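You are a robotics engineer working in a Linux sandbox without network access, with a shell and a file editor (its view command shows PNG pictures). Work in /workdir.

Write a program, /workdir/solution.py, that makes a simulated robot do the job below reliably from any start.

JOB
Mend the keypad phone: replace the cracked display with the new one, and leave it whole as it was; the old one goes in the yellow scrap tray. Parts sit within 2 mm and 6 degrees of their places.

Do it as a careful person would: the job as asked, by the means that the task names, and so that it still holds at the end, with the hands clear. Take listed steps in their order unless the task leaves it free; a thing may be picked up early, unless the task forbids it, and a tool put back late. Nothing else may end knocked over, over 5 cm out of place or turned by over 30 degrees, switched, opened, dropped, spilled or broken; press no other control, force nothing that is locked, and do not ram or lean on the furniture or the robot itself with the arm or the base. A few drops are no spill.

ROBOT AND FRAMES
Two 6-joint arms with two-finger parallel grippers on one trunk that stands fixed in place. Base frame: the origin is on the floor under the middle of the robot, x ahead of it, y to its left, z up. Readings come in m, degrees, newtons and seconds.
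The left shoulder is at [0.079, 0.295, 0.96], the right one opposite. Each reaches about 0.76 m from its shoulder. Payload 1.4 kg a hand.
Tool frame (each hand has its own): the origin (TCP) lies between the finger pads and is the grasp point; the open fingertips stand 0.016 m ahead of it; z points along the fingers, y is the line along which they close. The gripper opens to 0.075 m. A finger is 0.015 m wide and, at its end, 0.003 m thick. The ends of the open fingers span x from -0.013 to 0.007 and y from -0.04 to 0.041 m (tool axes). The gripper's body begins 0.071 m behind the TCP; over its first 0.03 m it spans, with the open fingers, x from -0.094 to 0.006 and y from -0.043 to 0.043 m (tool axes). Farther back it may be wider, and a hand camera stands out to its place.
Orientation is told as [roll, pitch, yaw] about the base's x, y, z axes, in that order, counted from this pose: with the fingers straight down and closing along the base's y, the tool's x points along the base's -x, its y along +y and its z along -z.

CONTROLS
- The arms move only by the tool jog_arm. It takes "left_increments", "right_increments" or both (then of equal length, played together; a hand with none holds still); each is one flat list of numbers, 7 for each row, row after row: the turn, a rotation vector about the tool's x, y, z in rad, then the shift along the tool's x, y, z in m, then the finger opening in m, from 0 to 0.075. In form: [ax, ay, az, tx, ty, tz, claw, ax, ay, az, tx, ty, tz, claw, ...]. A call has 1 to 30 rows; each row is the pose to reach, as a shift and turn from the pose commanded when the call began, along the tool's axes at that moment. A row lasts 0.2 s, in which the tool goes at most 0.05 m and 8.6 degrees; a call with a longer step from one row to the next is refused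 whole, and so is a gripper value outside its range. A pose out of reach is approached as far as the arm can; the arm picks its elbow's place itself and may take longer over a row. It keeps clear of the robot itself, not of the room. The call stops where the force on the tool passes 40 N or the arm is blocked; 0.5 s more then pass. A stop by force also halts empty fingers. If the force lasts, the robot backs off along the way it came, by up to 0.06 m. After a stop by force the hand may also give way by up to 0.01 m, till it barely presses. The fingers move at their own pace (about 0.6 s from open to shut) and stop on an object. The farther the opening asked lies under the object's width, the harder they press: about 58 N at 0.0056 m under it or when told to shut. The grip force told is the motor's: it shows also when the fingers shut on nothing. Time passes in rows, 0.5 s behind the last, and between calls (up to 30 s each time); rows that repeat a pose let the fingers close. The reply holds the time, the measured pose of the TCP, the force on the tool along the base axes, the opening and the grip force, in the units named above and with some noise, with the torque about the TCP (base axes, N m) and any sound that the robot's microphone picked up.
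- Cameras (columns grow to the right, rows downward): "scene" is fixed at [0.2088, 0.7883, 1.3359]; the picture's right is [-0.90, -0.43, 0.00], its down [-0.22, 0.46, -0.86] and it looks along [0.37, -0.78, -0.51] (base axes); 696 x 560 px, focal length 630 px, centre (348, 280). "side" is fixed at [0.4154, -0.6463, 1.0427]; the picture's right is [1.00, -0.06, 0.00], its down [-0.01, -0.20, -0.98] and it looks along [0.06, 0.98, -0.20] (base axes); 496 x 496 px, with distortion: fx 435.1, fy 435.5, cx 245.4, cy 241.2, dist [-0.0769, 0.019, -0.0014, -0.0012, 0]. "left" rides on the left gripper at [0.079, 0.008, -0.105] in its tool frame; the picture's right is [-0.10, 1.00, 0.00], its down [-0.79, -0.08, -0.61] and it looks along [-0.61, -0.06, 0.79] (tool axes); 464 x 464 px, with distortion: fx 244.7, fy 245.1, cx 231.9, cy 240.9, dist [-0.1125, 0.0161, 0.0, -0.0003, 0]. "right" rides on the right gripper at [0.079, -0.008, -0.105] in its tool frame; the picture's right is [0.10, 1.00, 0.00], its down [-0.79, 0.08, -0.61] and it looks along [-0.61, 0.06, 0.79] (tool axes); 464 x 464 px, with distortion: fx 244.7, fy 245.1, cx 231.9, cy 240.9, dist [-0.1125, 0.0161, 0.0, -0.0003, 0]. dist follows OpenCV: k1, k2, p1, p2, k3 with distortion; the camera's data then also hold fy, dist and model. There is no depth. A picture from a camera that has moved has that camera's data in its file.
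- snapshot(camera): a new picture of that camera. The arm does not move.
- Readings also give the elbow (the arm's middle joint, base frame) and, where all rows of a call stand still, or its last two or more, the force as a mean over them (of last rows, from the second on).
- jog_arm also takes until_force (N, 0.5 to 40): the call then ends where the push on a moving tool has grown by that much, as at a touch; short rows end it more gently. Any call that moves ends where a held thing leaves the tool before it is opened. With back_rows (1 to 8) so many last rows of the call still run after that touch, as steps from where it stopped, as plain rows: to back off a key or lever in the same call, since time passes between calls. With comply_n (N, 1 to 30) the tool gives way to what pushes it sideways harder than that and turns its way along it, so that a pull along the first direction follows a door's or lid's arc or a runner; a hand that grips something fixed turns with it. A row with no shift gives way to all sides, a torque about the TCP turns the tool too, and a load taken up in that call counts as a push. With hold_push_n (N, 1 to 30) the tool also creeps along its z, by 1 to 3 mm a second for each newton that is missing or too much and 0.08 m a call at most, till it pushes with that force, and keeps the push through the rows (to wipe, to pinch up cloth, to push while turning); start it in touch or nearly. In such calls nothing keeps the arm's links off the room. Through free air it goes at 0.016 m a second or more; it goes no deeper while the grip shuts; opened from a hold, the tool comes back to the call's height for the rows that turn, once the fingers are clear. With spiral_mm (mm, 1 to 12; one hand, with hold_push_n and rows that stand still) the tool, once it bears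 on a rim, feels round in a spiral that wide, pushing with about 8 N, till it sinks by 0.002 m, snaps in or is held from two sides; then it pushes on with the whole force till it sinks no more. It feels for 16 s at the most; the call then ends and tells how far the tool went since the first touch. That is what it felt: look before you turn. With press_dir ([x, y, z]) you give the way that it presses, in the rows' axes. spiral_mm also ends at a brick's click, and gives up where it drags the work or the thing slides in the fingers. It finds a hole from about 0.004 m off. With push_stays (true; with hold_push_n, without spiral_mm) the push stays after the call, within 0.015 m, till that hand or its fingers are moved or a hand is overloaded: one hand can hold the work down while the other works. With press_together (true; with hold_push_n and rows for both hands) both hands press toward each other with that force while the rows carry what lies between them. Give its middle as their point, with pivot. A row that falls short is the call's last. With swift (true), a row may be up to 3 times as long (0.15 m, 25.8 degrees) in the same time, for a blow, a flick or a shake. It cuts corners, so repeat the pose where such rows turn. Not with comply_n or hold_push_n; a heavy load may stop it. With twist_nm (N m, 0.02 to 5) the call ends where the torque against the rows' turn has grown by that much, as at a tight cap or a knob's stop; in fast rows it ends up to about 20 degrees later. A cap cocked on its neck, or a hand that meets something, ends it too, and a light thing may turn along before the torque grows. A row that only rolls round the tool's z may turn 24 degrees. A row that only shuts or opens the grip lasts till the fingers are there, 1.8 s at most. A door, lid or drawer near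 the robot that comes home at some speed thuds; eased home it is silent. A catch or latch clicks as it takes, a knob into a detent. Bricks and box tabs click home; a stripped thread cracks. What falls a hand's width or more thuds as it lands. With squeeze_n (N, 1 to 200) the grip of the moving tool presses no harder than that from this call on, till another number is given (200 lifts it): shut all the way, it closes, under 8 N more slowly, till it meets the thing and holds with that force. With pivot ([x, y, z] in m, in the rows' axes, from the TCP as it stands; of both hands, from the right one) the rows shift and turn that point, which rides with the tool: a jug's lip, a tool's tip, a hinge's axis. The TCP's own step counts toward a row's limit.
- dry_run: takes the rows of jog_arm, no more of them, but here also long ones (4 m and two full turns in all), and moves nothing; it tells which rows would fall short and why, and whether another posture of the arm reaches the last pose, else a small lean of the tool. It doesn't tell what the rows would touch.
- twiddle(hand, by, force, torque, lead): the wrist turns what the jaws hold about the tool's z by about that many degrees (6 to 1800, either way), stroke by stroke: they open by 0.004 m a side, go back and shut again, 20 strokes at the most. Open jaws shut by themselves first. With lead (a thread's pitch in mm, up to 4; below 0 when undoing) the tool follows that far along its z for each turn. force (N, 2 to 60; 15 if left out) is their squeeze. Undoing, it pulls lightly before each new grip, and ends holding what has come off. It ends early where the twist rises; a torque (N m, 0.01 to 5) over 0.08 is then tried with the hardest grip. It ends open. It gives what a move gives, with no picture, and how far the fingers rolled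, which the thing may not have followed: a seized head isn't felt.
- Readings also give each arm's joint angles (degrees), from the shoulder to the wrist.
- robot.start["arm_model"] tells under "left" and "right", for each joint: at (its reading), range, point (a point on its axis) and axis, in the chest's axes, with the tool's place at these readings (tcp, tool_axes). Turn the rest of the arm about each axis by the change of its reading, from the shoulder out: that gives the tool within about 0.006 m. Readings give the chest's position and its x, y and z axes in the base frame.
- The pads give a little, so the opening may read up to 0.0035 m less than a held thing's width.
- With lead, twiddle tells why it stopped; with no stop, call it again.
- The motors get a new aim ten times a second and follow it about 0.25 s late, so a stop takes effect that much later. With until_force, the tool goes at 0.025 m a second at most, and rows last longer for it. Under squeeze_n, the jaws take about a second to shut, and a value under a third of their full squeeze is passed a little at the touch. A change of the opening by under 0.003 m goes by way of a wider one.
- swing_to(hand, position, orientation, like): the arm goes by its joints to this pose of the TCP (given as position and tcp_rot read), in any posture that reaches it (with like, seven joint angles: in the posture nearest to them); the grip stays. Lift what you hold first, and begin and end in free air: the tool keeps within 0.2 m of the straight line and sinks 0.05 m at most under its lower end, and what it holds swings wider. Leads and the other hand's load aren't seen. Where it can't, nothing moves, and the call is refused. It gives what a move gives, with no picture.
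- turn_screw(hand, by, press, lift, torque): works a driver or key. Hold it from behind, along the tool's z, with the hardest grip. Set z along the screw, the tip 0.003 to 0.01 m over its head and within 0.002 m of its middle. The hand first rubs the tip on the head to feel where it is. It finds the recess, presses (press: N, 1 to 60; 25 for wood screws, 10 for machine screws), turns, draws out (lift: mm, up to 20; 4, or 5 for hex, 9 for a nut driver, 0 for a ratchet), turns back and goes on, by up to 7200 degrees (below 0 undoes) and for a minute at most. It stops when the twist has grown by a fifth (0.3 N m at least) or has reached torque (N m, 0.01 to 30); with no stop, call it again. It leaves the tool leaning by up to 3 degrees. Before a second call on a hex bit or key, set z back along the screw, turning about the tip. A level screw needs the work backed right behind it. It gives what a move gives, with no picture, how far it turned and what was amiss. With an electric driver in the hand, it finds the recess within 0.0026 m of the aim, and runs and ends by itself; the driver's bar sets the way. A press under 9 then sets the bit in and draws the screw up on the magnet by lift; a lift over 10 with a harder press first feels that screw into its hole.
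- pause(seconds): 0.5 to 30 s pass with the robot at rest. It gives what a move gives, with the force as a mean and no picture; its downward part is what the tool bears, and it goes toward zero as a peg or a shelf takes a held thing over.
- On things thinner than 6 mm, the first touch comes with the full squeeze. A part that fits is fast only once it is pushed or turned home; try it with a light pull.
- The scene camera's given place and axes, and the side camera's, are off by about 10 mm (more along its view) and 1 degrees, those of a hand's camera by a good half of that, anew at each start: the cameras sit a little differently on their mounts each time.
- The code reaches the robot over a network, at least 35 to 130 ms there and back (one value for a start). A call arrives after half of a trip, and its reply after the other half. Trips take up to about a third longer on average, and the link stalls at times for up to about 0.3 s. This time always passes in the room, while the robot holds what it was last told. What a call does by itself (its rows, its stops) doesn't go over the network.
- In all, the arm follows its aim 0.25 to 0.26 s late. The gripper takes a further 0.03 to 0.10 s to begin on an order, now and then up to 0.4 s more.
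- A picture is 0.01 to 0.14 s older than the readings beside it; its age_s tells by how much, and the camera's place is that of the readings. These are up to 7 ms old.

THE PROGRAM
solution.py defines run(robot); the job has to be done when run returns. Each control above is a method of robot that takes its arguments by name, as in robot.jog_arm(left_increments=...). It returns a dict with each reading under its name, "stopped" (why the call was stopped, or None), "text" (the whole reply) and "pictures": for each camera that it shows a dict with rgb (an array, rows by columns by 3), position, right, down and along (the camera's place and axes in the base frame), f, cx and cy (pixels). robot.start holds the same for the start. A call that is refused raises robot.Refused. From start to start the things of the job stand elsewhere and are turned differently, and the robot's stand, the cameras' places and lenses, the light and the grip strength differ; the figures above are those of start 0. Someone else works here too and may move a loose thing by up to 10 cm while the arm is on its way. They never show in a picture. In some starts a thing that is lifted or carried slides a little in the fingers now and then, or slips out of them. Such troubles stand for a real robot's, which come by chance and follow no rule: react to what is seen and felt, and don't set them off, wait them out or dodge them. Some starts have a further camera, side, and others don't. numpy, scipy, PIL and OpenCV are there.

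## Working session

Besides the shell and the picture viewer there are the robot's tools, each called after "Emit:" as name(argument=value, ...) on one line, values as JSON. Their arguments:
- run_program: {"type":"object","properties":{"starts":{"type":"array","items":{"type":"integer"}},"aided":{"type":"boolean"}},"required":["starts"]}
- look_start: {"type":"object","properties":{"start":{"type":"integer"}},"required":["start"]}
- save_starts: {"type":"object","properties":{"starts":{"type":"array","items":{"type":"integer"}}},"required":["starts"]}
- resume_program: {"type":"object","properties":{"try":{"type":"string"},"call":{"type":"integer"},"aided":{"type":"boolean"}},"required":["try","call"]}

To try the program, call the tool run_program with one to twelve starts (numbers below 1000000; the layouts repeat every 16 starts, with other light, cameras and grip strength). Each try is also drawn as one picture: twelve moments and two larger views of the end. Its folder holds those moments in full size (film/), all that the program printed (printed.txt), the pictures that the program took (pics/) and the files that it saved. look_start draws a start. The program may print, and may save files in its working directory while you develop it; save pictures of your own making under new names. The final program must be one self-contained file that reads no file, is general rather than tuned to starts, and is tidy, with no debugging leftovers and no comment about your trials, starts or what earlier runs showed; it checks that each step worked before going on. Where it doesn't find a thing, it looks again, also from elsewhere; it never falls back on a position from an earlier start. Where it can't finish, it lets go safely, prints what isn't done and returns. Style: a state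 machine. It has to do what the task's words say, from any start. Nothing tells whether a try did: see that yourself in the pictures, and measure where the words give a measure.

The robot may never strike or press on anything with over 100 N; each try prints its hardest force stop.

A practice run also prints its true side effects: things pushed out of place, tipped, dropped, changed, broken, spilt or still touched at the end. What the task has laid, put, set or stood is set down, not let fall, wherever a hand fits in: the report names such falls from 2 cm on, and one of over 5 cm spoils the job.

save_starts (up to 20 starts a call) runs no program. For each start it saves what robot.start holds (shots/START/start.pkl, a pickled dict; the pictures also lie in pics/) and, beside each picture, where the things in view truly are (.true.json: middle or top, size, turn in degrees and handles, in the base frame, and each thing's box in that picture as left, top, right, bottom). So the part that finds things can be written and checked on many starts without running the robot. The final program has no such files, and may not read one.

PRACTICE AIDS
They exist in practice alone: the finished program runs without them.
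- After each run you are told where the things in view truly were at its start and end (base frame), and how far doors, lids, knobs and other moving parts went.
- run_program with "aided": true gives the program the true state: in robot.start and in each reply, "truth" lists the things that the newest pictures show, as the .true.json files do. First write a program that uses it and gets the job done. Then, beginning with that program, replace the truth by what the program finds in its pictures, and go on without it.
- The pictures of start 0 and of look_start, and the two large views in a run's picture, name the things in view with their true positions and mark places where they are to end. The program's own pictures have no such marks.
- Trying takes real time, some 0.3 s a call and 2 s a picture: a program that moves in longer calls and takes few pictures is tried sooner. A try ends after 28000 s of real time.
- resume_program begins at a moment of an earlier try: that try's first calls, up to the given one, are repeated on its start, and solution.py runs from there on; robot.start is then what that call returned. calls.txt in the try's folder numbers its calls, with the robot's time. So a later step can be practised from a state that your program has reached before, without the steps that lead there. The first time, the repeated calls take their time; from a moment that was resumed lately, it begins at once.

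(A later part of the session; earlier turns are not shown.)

```bash
cd /workdir; sed -n 1,450p dev/sol.py
```

```text
"""Mend the keypad phone: swap its cracked display for the new one.

The cover and the display frame (with the keypad on it) are parked on the ribbed mat, the cracked
display goes into the scrap tray, and the new display, the frame and the cover are snapped in.

Lengths are in mm, angles in degrees, and heights count from the bench. A pose is a 4x4 matrix.
A hand's pose is that of the point between its fingertips, unturned when the fingers point down.
"""
from collections import namedtuple
from functools import lru_cache
from itertools import chain, product

import cv2
import numpy as np
from numpy.linalg import inv, norm
from scipy.spatial.transform import Rotation

BENCH = 740.0  # nominal height above the floor; each close look measures it anew


# ---------------------------------------------------------------- poses

def rotation(vector):
    return cv2.Rodrigues(np.radians(np.asarray(vector, float)))[0]


def rigid(turn, place):
    result = np.eye(4)
    result[:3, :3], result[:3, 3] = turn, place
    return result


def pose(x=0.0, y=0.0, z=0.0, yaw=0.0, pitch=0.0, roll=0.0):
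    return rigid(rotation([0, 0, yaw]) @ rotation([0, pitch, 0]) @ rotation([roll, 0, 0]), (x, y, z))


def twist(vector):
    """The pose of a shift (first three numbers) and a rotation vector (last three)."""
    return rigid(rotation(vector[3:]), vector[:3])


def untwist(frame):
    return np.r_[frame[:3, 3], np.degrees(Rotation.from_matrix(frame[:3, :3]).as_rotvec())]


def apply(frame, points):
    return np.asarray(points, float) @ frame[:3, :3].T + frame[:3, 3]


def line(start, goal, stride, least=1):
    """Poses from start to goal, at most stride and 5 degrees apart."""
    step = untwist(inv(start) @ goal)
    count = int(max(least, np.ceil(norm(step[:3]) / stride), np.ceil(norm(step[3:]) / 5)))
    return [start @ twist(step * (i + 1) / count) for i in range(count)]


def yaw_of(frame):
    return np.degrees(np.arctan2(frame[1, 0], frame[0, 0]))


def levelled(frame):
    return pose(*frame[:3, 3], yaw_of(frame))


def heights(*levels):
    return [pose(z=level) for level in levels]


def raised(frame, height):
    return pose(z=height) @ frame


def apart(one, other):
    """Level distance between two poses."""
    return norm(one[:2, 3] - other[:2, 3])


def from_base(position):
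    return 1000 * np.asarray(position, float) - (0, 0, BENCH)


# ---------------------------------------------------------------- what the things look like

# Weights on red, green and blue that grow across an edge, going into the thing.
LIGHT, DARK, RED, GREEN, YELLOW, SLATE = range(6)
COLOURS = np.array([[1 / 3, 1 / 3, 1 / 3], [-1 / 3, -1 / 3, -1 / 3], [1, -.5, -.5],
                    [-.75, 1, -.25], [.5, .5, -1], [-2.05, -.05, 1.95]], np.float32)
UNSEEN = np.nan


def rectangle(x0, x1, y0, y1, radius=0.0):
    """A closed line, counter-clockwise. With a radius, every fourth piece is a straight side."""
    if not radius:
        return [(x0, y0), (x1, y0), (x1, y1), (x0, y1), (x0, y0)]
    centres = rectangle(x0 + radius, x1 - radius, y0 + radius, y1 - radius)[1:]
    points = [(x + radius * np.cos(a), y + radius * np.sin(a)) for k, (x, y) in enumerate(centres)
              for a in np.linspace(k - 1, k, 4) * np.pi / 2]
    return points[-1:] + points


def circle(x, y, radius):
    return [(x + radius * np.cos(a), y + radius * np.sin(a)) for a in np.linspace(0, 2 * np.pi, 13)]


def box(length, width, top, x=0.0, y=0.0, foot=0.0):
    """The ranges of x, y and z."""
    return np.array([(x - length / 2, x + length / 2), (y - width / 2, y + width / 2), (foot, top)])


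def grid(length, width, step=5.0):
    """Points all over a level rectangle about the origin."""
    xs, ys = (np.linspace(-side / 2, side / 2, int(side / step) + 2) for side in (length, width))
    return np.array(list(product(xs, ys, [0])))


def edge(corners, top, colour, foot=None, step=3.0, margin=1.5, without=()):
    """Points along a line with the thing on its left: x, y, top, foot, tangent and colour.

    Where the wall under the line faces the camera, the edge shows at the foot of that wall."""
    rows = []
    for k, (a, b) in enumerate(zip(np.array(corners, float), np.array(corners[1:], float))):
        length = norm(b - a)
        count = 0 if k in without else max(1, int((length - 2 * margin) / step) + 1)
        for along in np.linspace(margin, length - margin, count) if count != 1 else [length / 2]:
            rows.append([*(a + (b - a) * along / length), top, top if foot is None else foot,
                         *((b - a) / length), 0, colour])
    return np.reshape(rows, (-1, 8))


class Shape:
    """The edges of a thing, its bounding box, the boxes it is built of, and those that may hide its edges."""

    def __init__(self, edges, size, boxes=None, blinds=(), contrast=.7, check=lambda view, frame: True):
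        self.edges = np.vstack(edges)
        self.size = np.array(size, float)
        self.boxes = boxes or [box(*size)]
        self.blinds = blinds
        self.contrast = contrast  # the least share of its edges in view that stand out against any ground
        self.check = check  # tells it from things with the same edges
        self.radius = norm(self.edges[:, :2], axis=1).max()
        self.corners = np.array(list(product((-.5, .5), (-.5, .5), (0, 1)))) * self.size

    def outline(self, eye):
        """Places, tangents and colours of the edge points that show from eye."""
        x, y, top, foot, dx, dy = self.edges.T[:6]
        facing = (eye[0] - x) * dy - (eye[1] - y) * dx > np.where(np.isnan(foot), .1 * (eye[2] - top), 0)
        points = np.c_[x, y, np.where(facing, foot, top)]
        shown = ~np.isnan(points[:, 2])
        for blind in self.blinds:
            with np.errstate(all='ignore'):
                cuts = (blind - points[..., None]) / (eye - points)[..., None]
            enter, leave = cuts.min(2).max(1), cuts.max(2).min(1)
            shown &= ~((leave > enter) & (enter > 0))
        return points[shown], self.edges[shown, 4:7], self.edges[shown, 7].astype(int)

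    def rests(self):
        """The ways a fallen thing may lie: flat at some height, or with one side propped up."""
        propped = [pose(z=4 + rise / 2, **{turn: sign * np.degrees(np.arcsin(rise / side))})
                   for rise in (12, 23, 32) for turn, side in zip(('pitch', 'roll'), self.size) for sign in (1, -1)]
        return heights(0, 13, 35, 24) + propped

    def distance(self, point):
        """Level distance of a point, given in the thing's frame, from the bounding box."""
        return norm(np.maximum(np.abs(point[:2]) - self.size[:2] / 2, 0))


def vice_edges():
    x0, x1, side, tab, reach = -92.0, 91.3, 45.0, 11.6, 66.7
    edges = [edge([(tab + 3, -side), (x1, -side), (x1, side), (tab + 3, side)], 9.25, SLATE, UNSEEN, 4, 3),
             edge([(-tab - 3, side), (x0, side), (x0, 12)], 9.25, SLATE, UNSEEN, 4, 3),
             edge([(x0, -12), (x0, -side), (-tab - 3, -side)], 9.25, SLATE, UNSEEN, 4, 3),
             edge([(-58.3, 20.5), (-58.3, -20.5)], 30.5, RED),
             edge(rectangle(-44, 3, -22.3, 22.3), 35, GREEN, without=(1, 3))]
    for sign in (1, -1):
        corners = sign * np.array([(tab, side + 4), (tab, reach), (-tab, reach), (-tab, side + 4)])
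        edges += [edge(corners, 5.15, SLATE, UNSEEN), edge(circle(0, sign * 57.15, 4.85), 8.0, LIGHT)]
    return edges


def cover_edges(base=0.0):
    return [edge(rectangle(-55.6, 56.0, -23.95, 23.95, 7.45), base + 7.8, RED, base + .3, 4, without=(12,)),
            edge(rectangle(12.65, 43.2, -16.65, 16.65)[::-1], base + 9, RED, margin=2),
            edge(rectangle(-43.0, -.5, -16.7, 16.7)[::-1], base + 9, RED, margin=2, without=(2,))]


def frame_edges():
    edges = [edge(rectangle(14.1, 42.5, -15.3, 15.3)[::-1], 5, LIGHT, margin=2),
             edge(rectangle(6, 50.7, -20.3, 20.3), 5, LIGHT, margin=2, without=(3,)),
             edge([(-49.9, 11), (-49.9, -11)], 1, LIGHT)]
    for row, column in product(range(6), (-1, 0, 1)):
        x, y = 7 * row - 39.5, 11 * column
        if row == 4 and column:
            key = rectangle(x - 3.2, x + 3.2, y - 5.15, y + 5.15)
            edges.append(edge(key, 8, GREEN if column > 0 else RED, step=2))
        else:
            outer = np.flatnonzero([column < 0, row == 5, column > 0, row == 0])
            edges.append(edge(rectangle(x - 2.8, x + 2.8, y - 4.8, y + 4.8), 8, LIGHT, None, 5, 2.2, outer))
    return edges


def display_edges():
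    body = [(-17.75, -11), (-17.75, -17.15), (18.55, -17.15), (18.55, 17.15), (-17.75, 17.15), (-17.75, 11)]
    return [edge(body, 4, LIGHT, step=2),
            edge(rectangle(-11.65, 16.5, -15.35, 15.35), 4, DARK, step=2),
            edge(rectangle(-17.75, -13.65, -8.7, 8.7), 4, YELLOW, step=2, without=(3,))]


def mat_edges(length, width):
    return [edge(rectangle(-length / 2, length / 2, -width / 2, width / 2), 2, GREEN, 0, length / 25, 7)]


def tray_edges():
    """A label may cover the middle of a long wall."""
    pieces = [([(-42, -60), (42, -60)], 0, 3.5), ([(50, -53), (50, -39)], 0, 1.5),
              ([(50, -39), (50, 39)], UNSEEN, 4), ([(50, 39), (50, 53)], 0, 1.5)]
    return [edge(sign * np.array(ends), 28, YELLOW, foot, step) for ends, foot, step in pieces for sign in (1, -1)]


def is_cracked(view, frame):
    """Cracks make a bright pattern on the glass of a display, while a glare on whole glass is smooth."""
    points = grid(20, 17, 1.5) + (2, 1.5, 4)
    x, y, grey = *points.T[:2], view.colours(frame, points).mean(1)
    smooth = np.c_[np.ones_like(x), x, y, x * x, x * y, y * y]
    return np.median(np.abs(grey - smooth @ np.linalg.lstsq(smooth, grey, rcond=None)[0])) > 8


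def is_whole(view, frame):
    return not is_cracked(view, frame)


def is_blank(view, frame):
    """The back of a display is plain white."""
    weakest = view.colours(frame, grid(28, 26, 2) + (0, 0, 4)).min(1)
    white = np.median(weakest)
    return white > 160 and np.mean(np.abs(weakest - white) < .12 * white) > .85


Rib = namedtuple('Rib', 'y length width top')
RIBS = Rib(-70.3, 35.4, 27.6, 14), Rib(5.2, 83, 25.8, 14), Rib(78.3, 84, 28.2, 18)
VICE_BOXES = [box(184, 90, 9), box(24, 134, 7), box(144, 50, 31), box(112, 45, 35), box(28, 18, 30, -86)]
VICE_BLINDS = [box(106, 42, 34, foot=10), box(13, 50, 29, -65.5, foot=10), box(13, 50, 29, 65.5, foot=10),
               box(14, 18, 30, -93, foot=12), box(176, 88, 7, -2)]
TRAY_BOXES = [box(100, 120, 4), box(6, 120, 28, 47), box(6, 120, 28, -47),
              box(100, 6, 28, 0, 57), box(100, 6, 28, 0, -57)]
VICE = Shape(vice_edges(), (200, 134, 43), VICE_BOXES, VICE_BLINDS)
CLOSED_PHONE = Shape(vice_edges() + cover_edges(33), VICE.size, VICE_BOXES, VICE_BLINDS, contrast=.6)
RIBBED_MAT = Shape(mat_edges(190, 230)
                   + [edge(rectangle(-r.length / 2, r.length / 2, r.y - r.width / 2, r.y + r.width / 2),
                           r.top, LIGHT, step=4) for r in RIBS], (190, 230, 18),
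                   [box(190, 230, 2)] + [box(r.length, r.width, r.top, 0, r.y) for r in RIBS], contrast=.6)
SPARES_MAT = Shape(mat_edges(90, 90), (90, 90, 14), [box(90, 90, 2), box(27, 27, 14)], contrast=.8)
TRAY = Shape(tray_edges(), (100, 120, 28), TRAY_BOXES, contrast=.82)
COVER = Shape(cover_edges(), (112, 48, 9))
FRAME = Shape(frame_edges(), (100, 40, 8))
OLD_DISPLAY = Shape(display_edges(), (36, 34, 4), contrast=.6, check=is_cracked)
NEW_DISPLAY = Shape(display_edges(), (36, 34, 4), contrast=.6, check=is_whole)
DISPLAY_BACK = Shape([edge(rectangle(-18.15, 18.15, -17.15, 17.15), 4, LIGHT, step=1.5)], (36, 34, 4), check=is_blank)

# The outline of one finger: along the hand's x, outward from the pad, and up from the fingertip.
FINGER = np.array([(-11.2, 13.2, 54.05), (-9.23, 5.71, 30.93), (-6.12, 2.84, .29), (-6.12, 0, .29),
                   (7.29, 0, 1.43), (34.95, 0, 41.92)])
FINGER_ROOT = np.array([(62.7, 0, 82.4), (-12.6, 45, 71.0)])


def fingers(opening):
    rows = []
    for sign in (1, -1):
        corners = (FINGER + (0, opening / 2, 0)) * (1, sign, 1)
        for a, b, count in zip(corners, corners[1:], (12, 12, 1, 6, 14)):
            for along in np.linspace(.12, .88, count) if count > 1 else (.45, .55):
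                point = a + (b - a) * along
                rows.append([*point, point[2], *(sign * (b - a) / norm(b - a)), DARK])
    return Shape([rows], (0, 0, 0), contrast=.6)


# ---------------------------------------------------------------- finding things in pictures

Sighting = namedtuple('Sighting', 'pose matched shown even')  # even: no side of the thing is missing
FLAT = heights(0)
NEAR = (6, 6, 4, 1.5, 1.5, 4)  # slack of a fit: a fixture seen from close by
FAR = (20, 20, 15, 3, 3, 6)  # a fixture seen from afar
LYING = (6, 6, 3, 2, 2, 6)  # a part that lies where it was put
PINCHED = (4, 4, 3, .7, .7, 4)  # such a part, when the fingers have just shut on it
FALLEN = (8, 8, 10, 12, 12, 8)  # a part that may lie anyhow
HELD = (4, 1, 3, 1, 5, 2)  # a part between the fingers
CLOSE_AREAS = [(8, 3, heights(0, 5, -5))]  # reach, turn and heights of the search for a fixture
WIDE_AREAS = [(35, 10, heights(0, 7, -7, 14, -14, 21, -21)), (120, 35, heights(0, 10, -10))]


def camera_pose(picture):
    u, _, vt = np.linalg.svd(np.transpose([picture['right'], picture['down'], picture['along']]))
    return rigid(u @ vt, from_base(picture['position']))


def white_balance(picture):
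    """Gains that bring the bench and the walls to an even grey."""
    pixels = np.asarray(picture['rgb'], np.float32)[:280].reshape(-1, 3)
    total = pixels.sum(1) + 1
    pale = (total > np.median(total)) & (np.abs(pixels / total[:, None] - 1 / 3).max(1) < .09)
    return 190 / np.median(pixels[pale], 0)


class View:
    """One picture, the pose of its camera, and a mask of what is in the way."""

    def __init__(self, picture, gains):
        self.rgb = np.asarray(picture['rgb'], np.float32) * gains.astype(np.float32)
        self.focal = np.array([picture['f'], picture.get('fy', picture['f'])], float)
        self.centre = np.array([picture['cx'], picture['cy']], float) - .5
        self.distortion = np.array(picture.get('dist', np.zeros(5)), float)
        self.pose = camera_pose(picture)
        self.mask = np.zeros(self.rgb.shape[:2], np.uint8)

    def project(self, frame, points):
        """Pixels of points given in a frame; those far outside the view land outside the picture."""
        points = apply(inv(self.pose) @ frame, points)
        depth = np.maximum(points[..., 2], norm(points[..., :2], axis=-1) / 2 + 1e-6)
        x, y = points[..., 0] / depth, points[..., 1] / depth
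        k1, k2, p1, p2, k3 = self.distortion
        r = x * x + y * y
        gain = 1 + r * (k1 + r * (k2 + r * k3))
        bent = np.stack([x * gain + 2 * p1 * x * y + p2 * (r + 2 * x * x),
                         y * gain + 2 * p2 * x * y + p1 * (r + 2 * y * y)], -1)
        return bent * self.focal + self.centre

    @staticmethod
    def sample(image, pixels, outside=None):
        pixels = pixels.astype(np.float32)
        border = cv2.BORDER_REPLICATE if outside is None else cv2.BORDER_CONSTANT
        return cv2.remap(image, pixels[..., 0], pixels[..., 1], cv2.INTER_LINEAR, None, border, outside or 0)

    def colours(self, frame, points):
        return self.sample(self.rgb, self.project(frame, points)[None])[0]

    def faces(self, frame):
        """Whether the top of a thing shows; seen edge-on, any shape would fit any line."""
        eye = (inv(frame) @ self.pose)[:3, 3]
        return eye[2] > .25 * norm(eye)

    def masked(self, outlines, border):
        """The mask with these polygons of pixels added, each widened by border."""
        added = np.zeros_like(self.mask)
        for pixels in outlines:
            cv2.fillPoly(added, [np.round(pixels).astype(np.int32)], 255)
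        return self.mask | cv2.dilate(added, np.ones((2 * border + 1,) * 2, np.uint8))

    def without(self, things):
        corners = [self.project(thing.pose, thing.shape.corners).astype(np.float32) for thing in things]
        return self.masked([cv2.convexHull(pixels)[:, 0] for pixels in corners], 3)

    def patches(self, colour, height, least, most):
        """Poses at the middles of the patches of a colour whose area, at that height, fits."""
        cell, origin = 4.0, np.array([100.0, -600.0])
        places = np.stack(np.meshgrid(np.arange(180), np.arange(340)), -1) * cell + origin
        pixels = self.project(pose(z=height), np.dstack([places, np.zeros(places.shape[:2])]))
        rgb = self.sample(self.rgb, pixels, 0)
        strong = rgb @ COLOURS[colour] > {RED: .45, GREEN: .25, YELLOW: .6}[colour] * (rgb.mean(2) + 20)
        if colour == RED:
            strong &= rgb[..., 1] < .62 * rgb[..., 0]
        strong = cv2.morphologyEx(strong.astype(np.uint8), cv2.MORPH_CLOSE, np.ones((5, 5), np.uint8))
        _, _, stats, middles = cv2.connectedComponentsWithStats(strong)
        areas = stats[:, cv2.CC_STAT_AREA] * cell ** 2
        return [pose(*(middles[k] * cell + origin)) for k in np.argsort(-areas)
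                if k and least < areas[k] < most][:4]

    def search(self, shape, guess, rest, reach, turn, mask):
        """The likeliest poses within reach and turn of guess, for a thing that has the pose rest on its plane."""
        eye = (inv(guess) @ self.pose)[:3, 3]
        cell = 1.6 * norm(eye) / self.focal[0]
        shifts, rim = int(reach / cell) + 1, int(shape.radius / cell) + 2
        axis = cell * np.arange(-shifts - rim, shifts + rim + 1)
        soft = cv2.GaussianBlur(self.rgb, (0, 0), .8)

        @lru_cache(None)
        def slopes(level, colour):
            pixels = self.project(guess, np.stack(np.meshgrid(axis, axis, [level * cell]), -1)[:, :, 0])
            down, across = np.gradient(cv2.GaussianBlur(self.sample(soft, pixels) @ COLOURS[colour], (0, 0), .7))
            return (across - 1j * down) * (self.sample(mask, pixels, 255) == 0)

        span, found = 2 * shifts + 1, []
        turns = int(np.ceil(np.radians(turn) * shape.radius / (2 * cell)))
        for yaw in np.linspace(-turn, turn, 2 * turns + 1):
            turned = pose(yaw=yaw) @ rest
            points, tangents, colours = shape.outline(apply(inv(turned), eye))
            points, tangents = apply(turned, points), tangents @ turned[:3, :3].T
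            tangents -= (eye - points) * (tangents[:, 2] / (eye - points)[:, 2])[:, None]
            inward = np.exp(1j * np.arctan2(tangents[:, 0], -tangents[:, 1])).astype(np.complex64)
            cells = np.round(points / cell).astype(int) + (rim, rim, 0)
            score = np.zeros((span, span), np.float32)
            for k in range(0, len(points), len(points) // 120 + 1):
                column, row, level = cells[k]
                slope = slopes(level, colours[k])[row:row + span, column:column + span]
                score += np.clip((slope * inward[k]).real, -4, 10)
            row, column = np.unravel_index(score.argmax(), score.shape)
            found.append((score.max(), guess @ pose((column - shifts) * cell, (row - shifts) * cell) @ turned))
        best = []
        for _, frame in sorted(found, key=lambda item: -item[0]):
            if all(np.abs(apply(frame - other, shape.corners)).max() > 4 * cell for other in best):
                best.append(frame)
            if len(best) == 3:
                break
        return best

    def match(self, shape, frame, span, mask):
        """For each edge point in view: its place, side, normal and pixel, and the picture's edge within span."""
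        points, tangents, colours = shape.outline((inv(frame) @ self.pose)[:3, 3])
        pixels = self.project(frame, points)
        shown = self.sample(mask, pixels[None], 255)[0] == 0
        shown &= ((pixels > 3) & (pixels < np.array(mask.shape[::-1]) - 4)).all(1)
        points, tangents, pixels, colours = points[shown], tangents[shown], pixels[shown], colours[shown]
        sides = np.round(np.arctan2(tangents[:, 1], tangents[:, 0]) * 2 / np.pi) % 4
        along = self.project(frame, points + .1 * tangents) - pixels
        along /= norm(along, axis=1, keepdims=True) + 1e-12
        normals = along[:, ::-1] * (1, -1)
        if not len(points):
            return points, sides, normals, pixels, np.zeros(0)
        steps = np.arange(-span - 1, span + 1.01, .5)
        across = pixels[:, None] + normals[:, None] * steps[:, None]
        rgb = sum(self.sample(self.rgb, across + side * along[:, None]) for side in (-1.5, 0, 1.5)) / 3
        profile = (rgb * COLOURS[colours][:, None]).sum(-1)
        slope, middles = (profile[:, 3:] - profile[:, :-3]) / 1.5, steps[3:] - .75
        peaks = (slope[:, 1:-1] >= slope[:, :-2]) & (slope[:, 1:-1] >= slope[:, 2:]) & (slope[:, 1:-1] > 2.5)
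        best = 1 + (peaks * slope[:, 1:-1] * np.exp(-.5 * (middles[1:-1] / span) ** 2)).argmax(1)
        before, peak, after = (slope[np.arange(len(best)), best + k] for k in (-1, 0, 1))
        offsets = middles[best] + .25 * (before - after) / np.minimum(before - 2 * peak + after, -1e-6)
        return points, sides, normals, pixels, np.where(peaks.any(1), offsets, np.inf)

    def fit(self, shape, guess, slack, mask):
        """Draw the shape onto the picture's edges; slack tells how far each of its six freedoms may go."""
        change, weight = np.zeros(6), 1 / np.square(slack)
        for span in (5, 4, 3, 2, 2):
            points, _, normals, pixels, offsets = self.match(shape, guess @ twist(change), span, mask)
            hit = np.isfinite(offsets)
            points, normals = points[hit], normals[hit]
            wanted = (pixels[hit] * normals).sum(1) + offsets[hit]
            for _ in range(3):
                errors = np.array([(self.project(guess @ twist(change + step), points) * normals).sum(1) - wanted
                                   for step in .01 * np.eye(7, 6, -1)])
                slopes = (errors[1:] - errors[0]) / .01
                trusted = slopes / (1 + (errors[0] / max(.6, span / 5)) ** 2)
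                change -= np.linalg.solve(trusted @ slopes.T + np.diag(weight), trusted @ errors[0] + weight * change)
        _, sides, _, _, offsets = self.match(shape, guess @ twist(change), 2, mask)
        near = [np.abs(offsets[sides == k]) < 1.5 for k in range(4)]
        missing = sum(side.size for side in near if side.size > 7 and side.mean() <= .3)
        return Sighting(guess @ twist(change), np.sum(np.abs(offsets) < .8), offsets.size, missing <= .1 * offsets.size)

    def locate(self, shape, guess, slack, reach, turn, rests=FLAT, mask=None, allow=None, share=.2, sure=.85):
        """The pose of the shape near guess, or None where not even that share of its edges is found.

        The search goes from rest to rest, and ends once the share sure of the edges in view fits."""
```

```bash
cd /workdir; sed -n 450,900p dev/sol.py
```

```text
        The search goes from rest to rest, and ends once the share sure of the edges in view fits."""
        mask = self.mask if mask is None else mask
        searches = (self.search(shape, guess, rest, reach, turn, mask) for rest in rests)

        def sightings(starts):
            return [s for s in (self.fit(shape, start, slack, mask) for start in starts)
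                    if s.even and s.matched > max(shape.contrast * s.shown, share * len(shape.edges))
                    and self.faces(s.pose) and (allow is None or allow(s.pose))]

        good = []
        for found in map(sightings, chain([[guess]], searches)):
            end_for_end = sightings(s.pose @ pose(yaw=180) for s in found) if turn == 180 else []
            good = sorted(good + found + end_for_end, key=lambda s: s.shown - 3 * s.matched)
            if good and good[0].matched > sure * good[0].shown:
                break
        return good[0].pose if good else None

    def spot(self, fixture, mask):
        """The pose of a fixture anywhere in the picture. Its size tells its distance, and so does the bench."""
        for guess in self.patches(*fixture.patch):
            seen = self.locate(fixture.shape, guess, FAR, fixture.shape.radius / 2, 90,
                               mask=mask, share=fixture.share, sure=1)
            if seen is not None:
                ray = (seen - self.pose)[:3, 3]
                return pose(*(seen[:3, 3] - ray * seen[2, 3] / ray[2] / 2), yaw_of(seen))
        return None


# ---------------------------------------------------------------- the robot

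TOOL = rigid(np.diag([-1, 1, -1]), (0, 0, 15))  # the TCP in the frame of the fingertips
JOINTS = [0, 1, 3, 4, 5, 6]  # the readings that belong to real joints
UPRIGHT = np.array([0, 1, 1, 1, 0, 0], bool)  # the joints that move the hand in the arm's plane
FRICTION = np.array([.22, .6, .35, .4, .35, .35])  # by how much a moving joint trails its aim
STIFFNESS = np.array([1.4, 1.4, 1.4, .17, .17, .17])  # N m for each degree that it trails

# A stretched arm sags and shakes, and a leaning hand brings its camera down to the bench.
Margin = namedtuple('Margin', 'elbow spare lean')  # least bend, least way to a joint's stop, most lean
MOST_ROLL = 58  # the hand is slim at its sides
MARGINS = AMPLE, FAIR, BARE = Margin(52, 8, 33), Margin(44, 5, 36), Margin(36, 3, 38)


class Setback(Exception):
    """A move did not go as meant."""


class Link:
    """Passes calls to the robot and counts the catches that snap shut, less those that pop open."""

    def __init__(self, robot):
        self.robot, self.catches = robot, 0
        self.gains = {name: white_balance(picture) for name, picture in robot.start['pictures'].items()}
        self.fixed_cameras = [name for name in ('scene', 'side') if name in self.gains]

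    def call(self, name, **arguments):
        reply = getattr(self.robot, name)(**arguments)
        for text in reply['text'].splitlines():
            if text.startswith('heard'):
                self.catches += text.count('snap') - text.count('pop')
        return reply

    def picture(self, camera):
        return self.call('snapshot', camera=camera)['pictures'][camera]


class Arm:
    """Kinematics, from the arm model that the robot tells."""

    def __init__(self, start, side):
        model = start['arm_model'][side]
        chest = rigid(np.transpose(start['chest axes']), from_base(start['chest position']))
        self.zero = np.array(model['at'], float)[JOINTS]
        self.limits = np.array(model['range'], float)[JOINTS].T
        self.points = apply(chest, 1000 * np.array(model['point'])[JOINTS])
        self.axes = np.array(model['axis'])[JOINTS] @ chest[:3, :3].T
        self.axes /= norm(self.axes, axis=1, keepdims=True)
        tip = chest @ rigid(np.transpose(model['tool_axes']), 1000 * np.array(model['tcp'])) @ inv(TOOL)
        self.tip = twist(untwist(tip))

    def forward(self, joints):
        """The hand's pose, and its motion for one degree of each joint."""
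        frame, points, axes = np.eye(4), [], []
        for point, axis, angle in zip(self.points, self.axes, joints - self.zero):
            points.append(apply(frame, point))
            axes.append(frame[:3, :3] @ axis)
            turn = rotation(axis * angle)
            frame = frame @ rigid(turn, point - turn @ point)
        frame = frame @ self.tip
        return frame, np.c_[np.radians(np.cross(axes, frame[:3, 3] - points)), axes].T

    def inverse(self, goal, joints):
        """The joint angles for a pose, or None where it is out of reach, as when the elbow comes straight."""
        scale = np.array([1, 1, 1, 5, 5, 5])
        for _ in range(30):
            frame, motion = self.forward(joints)
            error = scale * untwist(rigid(goal[:3, :3] @ frame[:3, :3].T, (goal - frame)[:3, 3]))
            if norm(error) < .005:
                return joints
            if joints[2] < 12:
                break
            motion = motion * scale[:, None]
            step = np.linalg.solve(motion.T @ motion + .02 * np.eye(6), motion.T @ error)
            joints = np.clip(joints + step * min(1, 20 / np.abs(step).max()), *self.limits)
        return None


class Hand:
    """One arm with its gripper and camera. Its readings are corrected by what the camera sees."""

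    def __init__(self, link, side):
        self.link, self.side = link, side
        start = link.robot.start
        self.arm = Arm(start, side)
        self.home = pose(270, 370 if side == 'left' else -320, 200)
        self.lean, self.rise = np.eye(3), 0.0  # corrections; the lean turns with the arm about its shoulder
        self.read(start)
        self.aim, self.opening, self.holding = self.reading, 75.0, None
        view = View(start['pictures'][side], link.gains[side])
        self.nominal_mount = inv(self.reading) @ view.pose
        slack = (10, 10, 10, .6, .6, .6)
        tips = view.locate(fingers(self.width), self.reading, slack, 24, 0, heights(*range(-24, 25, 8)), sure=1)
        self.mount = self.nominal_mount if tips is None else inv(tips) @ view.pose

    def read(self, reply):
        self.angles = reply[self.side + '_joint angles']
        self.width = 1000 * reply[self.side + '_width']
        turn = Rotation.from_euler('xyz', reply[self.side + '_tcp_rot'], degrees=True).as_matrix()
        self.reading = rigid(turn, from_base(reply[self.side + '_position'])) @ pose(z=-TOOL[2, 3])

    def bearing(self, frame):
        """The turn about the vertical with which the arm points at a pose."""
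        x, y = frame[:2, 3] - self.arm.points[0, :2]
        return rotation([0, 0, np.degrees(np.arctan2(y, x))])

    def corrected(self, frame, lean, rise):
        bearing = self.bearing(frame)
        return rigid(bearing @ lean @ bearing.T @ frame[:3, :3], frame[:3, 3] + (0, 0, rise))

    @property
    def pose(self):
        return self.corrected(self.reading, self.lean, self.rise)

    @property
    def joints(self):
        near = np.array(self.angles, float)[JOINTS]
        exact = self.arm.inverse(self.reading, near)
        return near if exact is None else exact

    def solve(self, goal, near):
        return self.arm.inverse(self.corrected(goal, self.lean.T, -self.rise), near)

    def reaches(self, goal, margin=AMPLE):
        pitch, roll = np.degrees(np.abs([np.arctan2(goal[2, 0], goal[2, 2]), np.arcsin(goal[2, 1])]))
        joints = self.solve(goal, self.arm.zero) if pitch < margin.lean and roll < MOST_ROLL else None
        return joints is not None and joints[2] > margin.elbow and np.abs(joints - self.arm.limits).min() > margin.spare

    def view(self, picture=None):
        picture = picture or self.link.picture(self.side)
        view = View(picture, self.link.gains[self.side])
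        self.reading = view.pose @ inv(self.nominal_mount)
        view.pose = self.pose @ self.mount
        finger = np.r_[FINGER, FINGER_ROOT] + (0, self.width / 2, 0)
        outlines = [view.project(self.pose, finger * (1, sign, 1)) for sign in (1, -1)]
        view.mask = view.masked(outlines, 1)
        view.mask[int(min(outline[-2, 1] for outline in outlines)):] = 255
        return view

    def level(self, view, seen):
        """Correct the hand's height and lean by a thing that lies flat on the bench; give its true pose."""
        relative, upward = inv(self.pose) @ seen, self.bearing(self.pose).T @ seen[:3, 2]
        self.lean = rotation(np.degrees(np.cross(upward, (0, 0, 1)))) @ self.lean
        self.rise -= (self.pose @ relative)[2, 3]
        view.pose = self.pose @ self.mount
        return levelled(self.pose @ relative)

    def anchor_aim(self):
        """Tell the arm to go where it stands, since a stop or a release may shift its aim unseen."""
        self.aim = self.reading
        turn = Rotation.from_matrix(self.aim[:3, :3]).as_euler('xyz', degrees=True)
        place = ((self.aim @ TOOL)[:3, 3] + (0, 0, BENCH)) / 1000
        try:
            self.read(self.link.call('swing_to', hand=self.side, position=place.tolist(),
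                                     orientation=turn.tolist(), like=list(self.angles)))
        except self.link.robot.Refused:
            pass

    def send(self, aims, **options):
        """Play these aims, one a row."""
        aims = [aim for start, goal in zip([self.aim] + aims, aims) for aim in line(start, goal, 35)]
        for first in range(0, len(aims), 30):
            rows, batch = [], aims[first:first + 30]
            for aim in batch:
                step = untwist(inv(self.aim @ TOOL) @ aim @ TOOL)
                rows += [*np.radians(step[3:]), *(step[:3] / 1000), self.opening / 1000]
            reply = self.link.call('jog_arm', **{self.side + '_increments': [float(v) for v in rows]}, **options)
            self.read(reply)
            self.aim = batch[-1]
            if reply['stopped']:
                self.anchor_aim()
                raise Setback(f'the arm stopped: {reply["stopped"]}')
            if self.holding and abs(self.width - self.holding.hold.width) > 3.5:
                raise Setback(f'the {self.holding.name} left the fingers')

    def follow(self, path, fine=False):
        """Go through these poses, each joint's aim leading by as much as friction holds it back.

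        In a fine move the sideways joints get there early and are shaken free of their friction."""
        joints = [self.joints]
        for goal in path:
            joints.append(self.solve(goal, joints[-1]))
            if joints[-1] is None:
                raise Setback('a pose is out of reach')
        joints, count = np.array(joints), len(path)
        aims = joints[1:] + FRICTION * np.clip(np.diff(joints, axis=0) * count / .25, -1, 1)
        if fine:
            rows = np.arange(1, count + 1)
            shake = (-1.0) ** rows * (1.7 - 1.3 * rows / count) * (rows < count)
            aims = np.where(UPRIGHT, aims, joints[np.minimum(2 * rows, count)] + np.outer(shake, FRICTION))
        self.send([self.arm.forward(aim)[0] for aim in aims])

    def move(self, goal, stride=12):
        self.follow(line(self.pose, goal, stride))

    def creep(self, goal):
        self.follow(line(self.pose, goal, max(1.5, norm((goal - self.pose)[:3, 3]) / 16), 7), fine=True)

    def nudge(self, shift):
        self.send(line(self.aim, pose(*shift) @ self.aim, 2, 2))

    def press(self, force, wiggle=0.0):
        """Push straight down with this force, and circle the aim by wiggle."""
        joints = self.joints
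        torques = -force * np.degrees(self.arm.forward(joints)[1][2]) / 1000
        aim = self.arm.forward(joints + torques / STIFFNESS)[0]
        circling = [pose(wiggle * np.cos(a), wiggle * np.sin(a)) @ aim for a in np.arange(8) * np.pi / 2]
        self.send(line(self.aim, aim, 4) + (circling + [aim] if wiggle else []))

    def relax(self):
        self.press(-.5)

    def touch_down(self):
        """Sink with a light push until something bears the hand, and rest there."""
        for _ in range(20):
            height = self.pose[2, 3]
            self.press(5)
            if self.pose[2, 3] > height - 1.5:
                break
        self.relax()

    def grip(self, opening, squeeze=None):
        self.opening = opening
        self.send([self.aim] * 2, **({'squeeze_n': squeeze} if squeeze else {}))

    def still_holds(self):
        """Shut the fingers again, since a stop may have halted them, and see whether they meet the part."""
        try:
            self.grip(self.opening)
        except Setback:
            return False
        return True


# ---------------------------------------------------------------- the things on the bench

class Fixture:
    """A thing that lies flat on the bench. It is spotted by a patch: colour, height and range of area."""

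    def __init__(self, name, shape, patch, share=.4):
        self.name, self.shape, self.patch, self.pose = name, shape, patch, None
        self.share = share  # so many of its edges tell it from its like, and how it is turned

    def distance(self, frame):
        return self.shape.distance((inv(self.pose) @ frame)[:3, 3])


# A way to hold a part: where along it and how turned, the least, best and most height of the fingertips
# above its bottom, and the fingers' opening when they come, hold and leave, and as it is asked of them.
Hold = namedtuple('Hold', 'x turn least depth most coming width leaving asked')
COVER_HOLDS = Hold(0, 0, .8, 4.2, 6.3, 66, 47.2, 66, 35), Hold(-18, 0, -3, 4.5, 7, 15, 26.8, 15, 33)
FRAME_HOLDS = Hold(18, 0, 0, 2.7, 4, 53, 39.1, 53, 27), Hold(27, 0, -3, 1.5, 3.5, 14, 24.5, 14, 31)
CROSSWISE = Hold(0, 90, -3, 1.5, 3, 44, 35, 42, 23)
OLD_HOLDS = Hold(0, 0, -3, 1.7, 3, 42, 33, 39, 21), CROSSWISE
NEW_HOLDS = Hold(0, 0, .3, 2.1, 3.1, 42, 33, 39, 21), CROSSWISE


class Part:
    """A part of the phone. Its place is kept relative to the fixture or the hand that bears it.

    Only its first hold will do in the phone; the other, from within or crosswise, is for tight places."""

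    def __init__(self, name, sides, holds, seat, squeeze, clear):
        self.name, self.sides, self.holds = name, sides, holds
        self.shape, self.hold = sides[0], holds[0]
        self.seat = seat  # its pose in the vice
        self.squeeze = squeeze
        self.clear = clear  # the height above its seat from which on nothing touches it
        self.base, self.offset, self.fast = None, np.eye(4), False

    @property
    def pose(self):
        return self.base.pose @ self.offset

    def put(self, base, frame):
        self.base, self.offset, self.fast = base, inv(base.pose) @ frame, False

    def fasten(self, vice):
        self.base, self.offset, self.fast = vice, self.seat, True


def grip_pose(hold, tilt=0, turn=0):
    """The hand's pose in the part's frame, with the fingers tilted forward."""
    return pose(hold.x, 0, hold.depth + 6.7 * abs(np.sin(np.radians(tilt))), hold.turn + turn, -tilt)


# ---------------------------------------------------------------- the job

Step = namedtuple('Step', 'part fixture')
Choice = namedtuple('Choice', 'tilt hand grip')

HIGH, LOW = 63, 48  # heights of the fingertips on their way: over the phone, and elsewhere
TILTS = (0, 4, 8, 12, 16, 20, 24, 28, -10, -20, -30)
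PUSHES = (6, 9, 12)  # rising forces with which a part is pushed home
MOST_TRIES = 14  # for each step
MOST_RETURNS = 3  # to an earlier step


class Job:
    """The state machine. Each state is a method that returns the next state, or None at the end."""

    def __init__(self, robot):
        self.link = Link(robot)
        self.hands = [Hand(self.link, 'left'), Hand(self.link, 'right')]
        self.hand = self.hands[0]
        self.vice = Fixture('phone', CLOSED_PHONE, (RED, 40, 1500, 11000))
        self.mat = Fixture('ribbed mat', RIBBED_MAT, (GREEN, 2, 12000, 60000))
        self.spares = Fixture('spares mat', SPARES_MAT, (GREEN, 2, 2500, 11000), share=.7)
        self.tray = Fixture('scrap tray', TRAY, (YELLOW, 14, 3000, 24000), share=.65)
        self.fixtures = [self.vice, self.mat, self.spares, self.tray]
        self.cover = Part('cover', [COVER], COVER_HOLDS, pose(0, 0, 33), 45, 11)
        self.frame = Part('display frame', [FRAME], FRAME_HOLDS, pose(0, 0, 35), 35, 6)
        self.old = Part('cracked display', [OLD_DISPLAY, DISPLAY_BACK], OLD_HOLDS, pose(26, 0, 35), 25, 4)
        self.new = Part('new display', [NEW_DISPLAY, DISPLAY_BACK], NEW_HOLDS, pose(26, 0, 35), 25, 4)
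        self.parts = [self.cover, self.frame, self.old, self.new]
        self.steps = [Step(self.cover, self.mat), Step(self.frame, self.mat), Step(self.old, self.tray),
                      Step(self.new, self.vice), Step(self.frame, self.vice), Step(self.cover, self.vice)]
        self.tries = self.returns = 0
        self.misses = []  # the holds that failed on the part where it lies now
        self.excess = 0.0  # by how much the fingertips have proved to reach deeper there than they seem to
        self.grip = None  # the hand's planned pose in the frame of the part
        self.margins = MARGINS  # those that are good enough for putting the part down
        self.stopover = None  # a free place beside a fixture, where one grip cannot do the whole way

    def run(self):
        state = self.survey
        while state:
            try:
                state = state()
            except (Setback, self.link.robot.Refused) as setback:
                print(f'Setback: {setback}.')
                self.tries += 1
                state = None if state == self.finish else self.recover if self.tries < MOST_TRIES else self.finish
        for step in self.steps:
            print(f'Not done: the {step.part.name} is not put in its place on the {step.fixture.name}.')

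    @property
    def part(self):
        return self.steps[0].part

    # ---- seeing

    def placed_parts(self):
        return [part for part in self.parts if part.base]

    def loose_parts(self):
        """Those that lie about, other than the one in turn."""
        return [part for part in self.placed_parts() if part is not self.part and not part.fast]

    def extent(self):
        """The nearest and the farthest x of the things on the bench."""
        xs = [apply(fixture.pose, fixture.shape.corners)[:, 0] for fixture in self.fixtures]
        return np.min(xs), np.max(xs)

    def gap(self, points):
        """The least height of these points over the bench and all that is on it, save the part in turn."""
        gaps = [points[:, 2]]
        for thing in self.fixtures + [part for part in self.placed_parts() if part is not self.part]:
            x, y, z = apply(inv(thing.pose), points).T
            gaps += [z[(x0 < x) & (x < x1) & (y0 < y) & (y < y1)] - top
                     for (x0, x1), (y0, y1), (_, top) in thing.shape.boxes]
        return np.concatenate(gaps).min()

    def nearest_fixture(self, frame):
        return min(self.fixtures, key=lambda fixture: fixture.distance(frame))

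    def spot(self, views, fixture):
        """Look for a fixture all over these pictures, and take the mean of the places where it shows."""
        held = [self.hand.holding] if self.hand.holding else []
        found = [seen for seen in (view.spot(fixture, view.without(held)) for view in views) if seen is not None]
        if found:
            fixture.pose = pose(*np.mean(found, 0)[:2, 3], 0, yaw_of(found[0]))
        return bool(found)

    def wide_views(self):
        """Views of the whole bench, each from another place."""
        for camera in self.link.fixed_cameras:
            yield View(self.link.picture(camera), self.link.gains[camera])
        for y in (150, 330, -30, -200):
            outlook = pose(370, y, 180)
            hands = [self.hand] if self.hand.holding else self.hands
            hand = next((hand for hand in hands if hand.reaches(outlook)), None)
            if hand:
                self.use(hand)
                self.travel(outlook)
                yield hand.view()

    def look(self, widely=False):
        """Take a picture with the working hand, and find the held part and the nearest fixture in it."""
        hand = self.hand
        view = hand.view()
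        if hand.holding:
            self.see_held(view, hand.holding)
        fixture = self.nearest_fixture(hand.pose)
        mask = view.without(self.placed_parts())
        for area in WIDE_AREAS if widely else CLOSE_AREAS:
            seen = view.locate(fixture.shape, fixture.pose, NEAR, *area, mask=mask)
            if seen is not None:
                fixture.pose = hand.level(view, seen)
                return view, fixture
        return view, None

    def see_neighbours(self, view, known):
        """Find the other fixtures that lie close to the hand."""
        mask = view.without(self.placed_parts())
        for fixture in self.fixtures:
            if fixture is not known and fixture.distance(self.hand.pose) < 80:
                seen = view.locate(fixture.shape, fixture.pose, NEAR, *WIDE_AREAS[0], mask=mask, share=.35)
                if seen is not None:
                    fixture.pose = pose(*seen[:2, 3], 0, yaw_of(seen))

    def see_held(self, view, part):
        seen = view.locate(part.shape, part.pose, HELD, 15, 4, heights(0, -3, 3))
        if seen is not None:
            part.put(self.hand, seen)

    def see_part(self, view, slack=LYING, reach=12, turn=4, rests=FLAT):
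        """Find the part that is in turn, near where it should be."""
        part = self.part
        seen = view.locate(part.shape, part.pose, slack, reach, turn, rests, view.without(self.loose_parts()))
        if seen is not None:
            self.note(seen)
        return seen is not None
```

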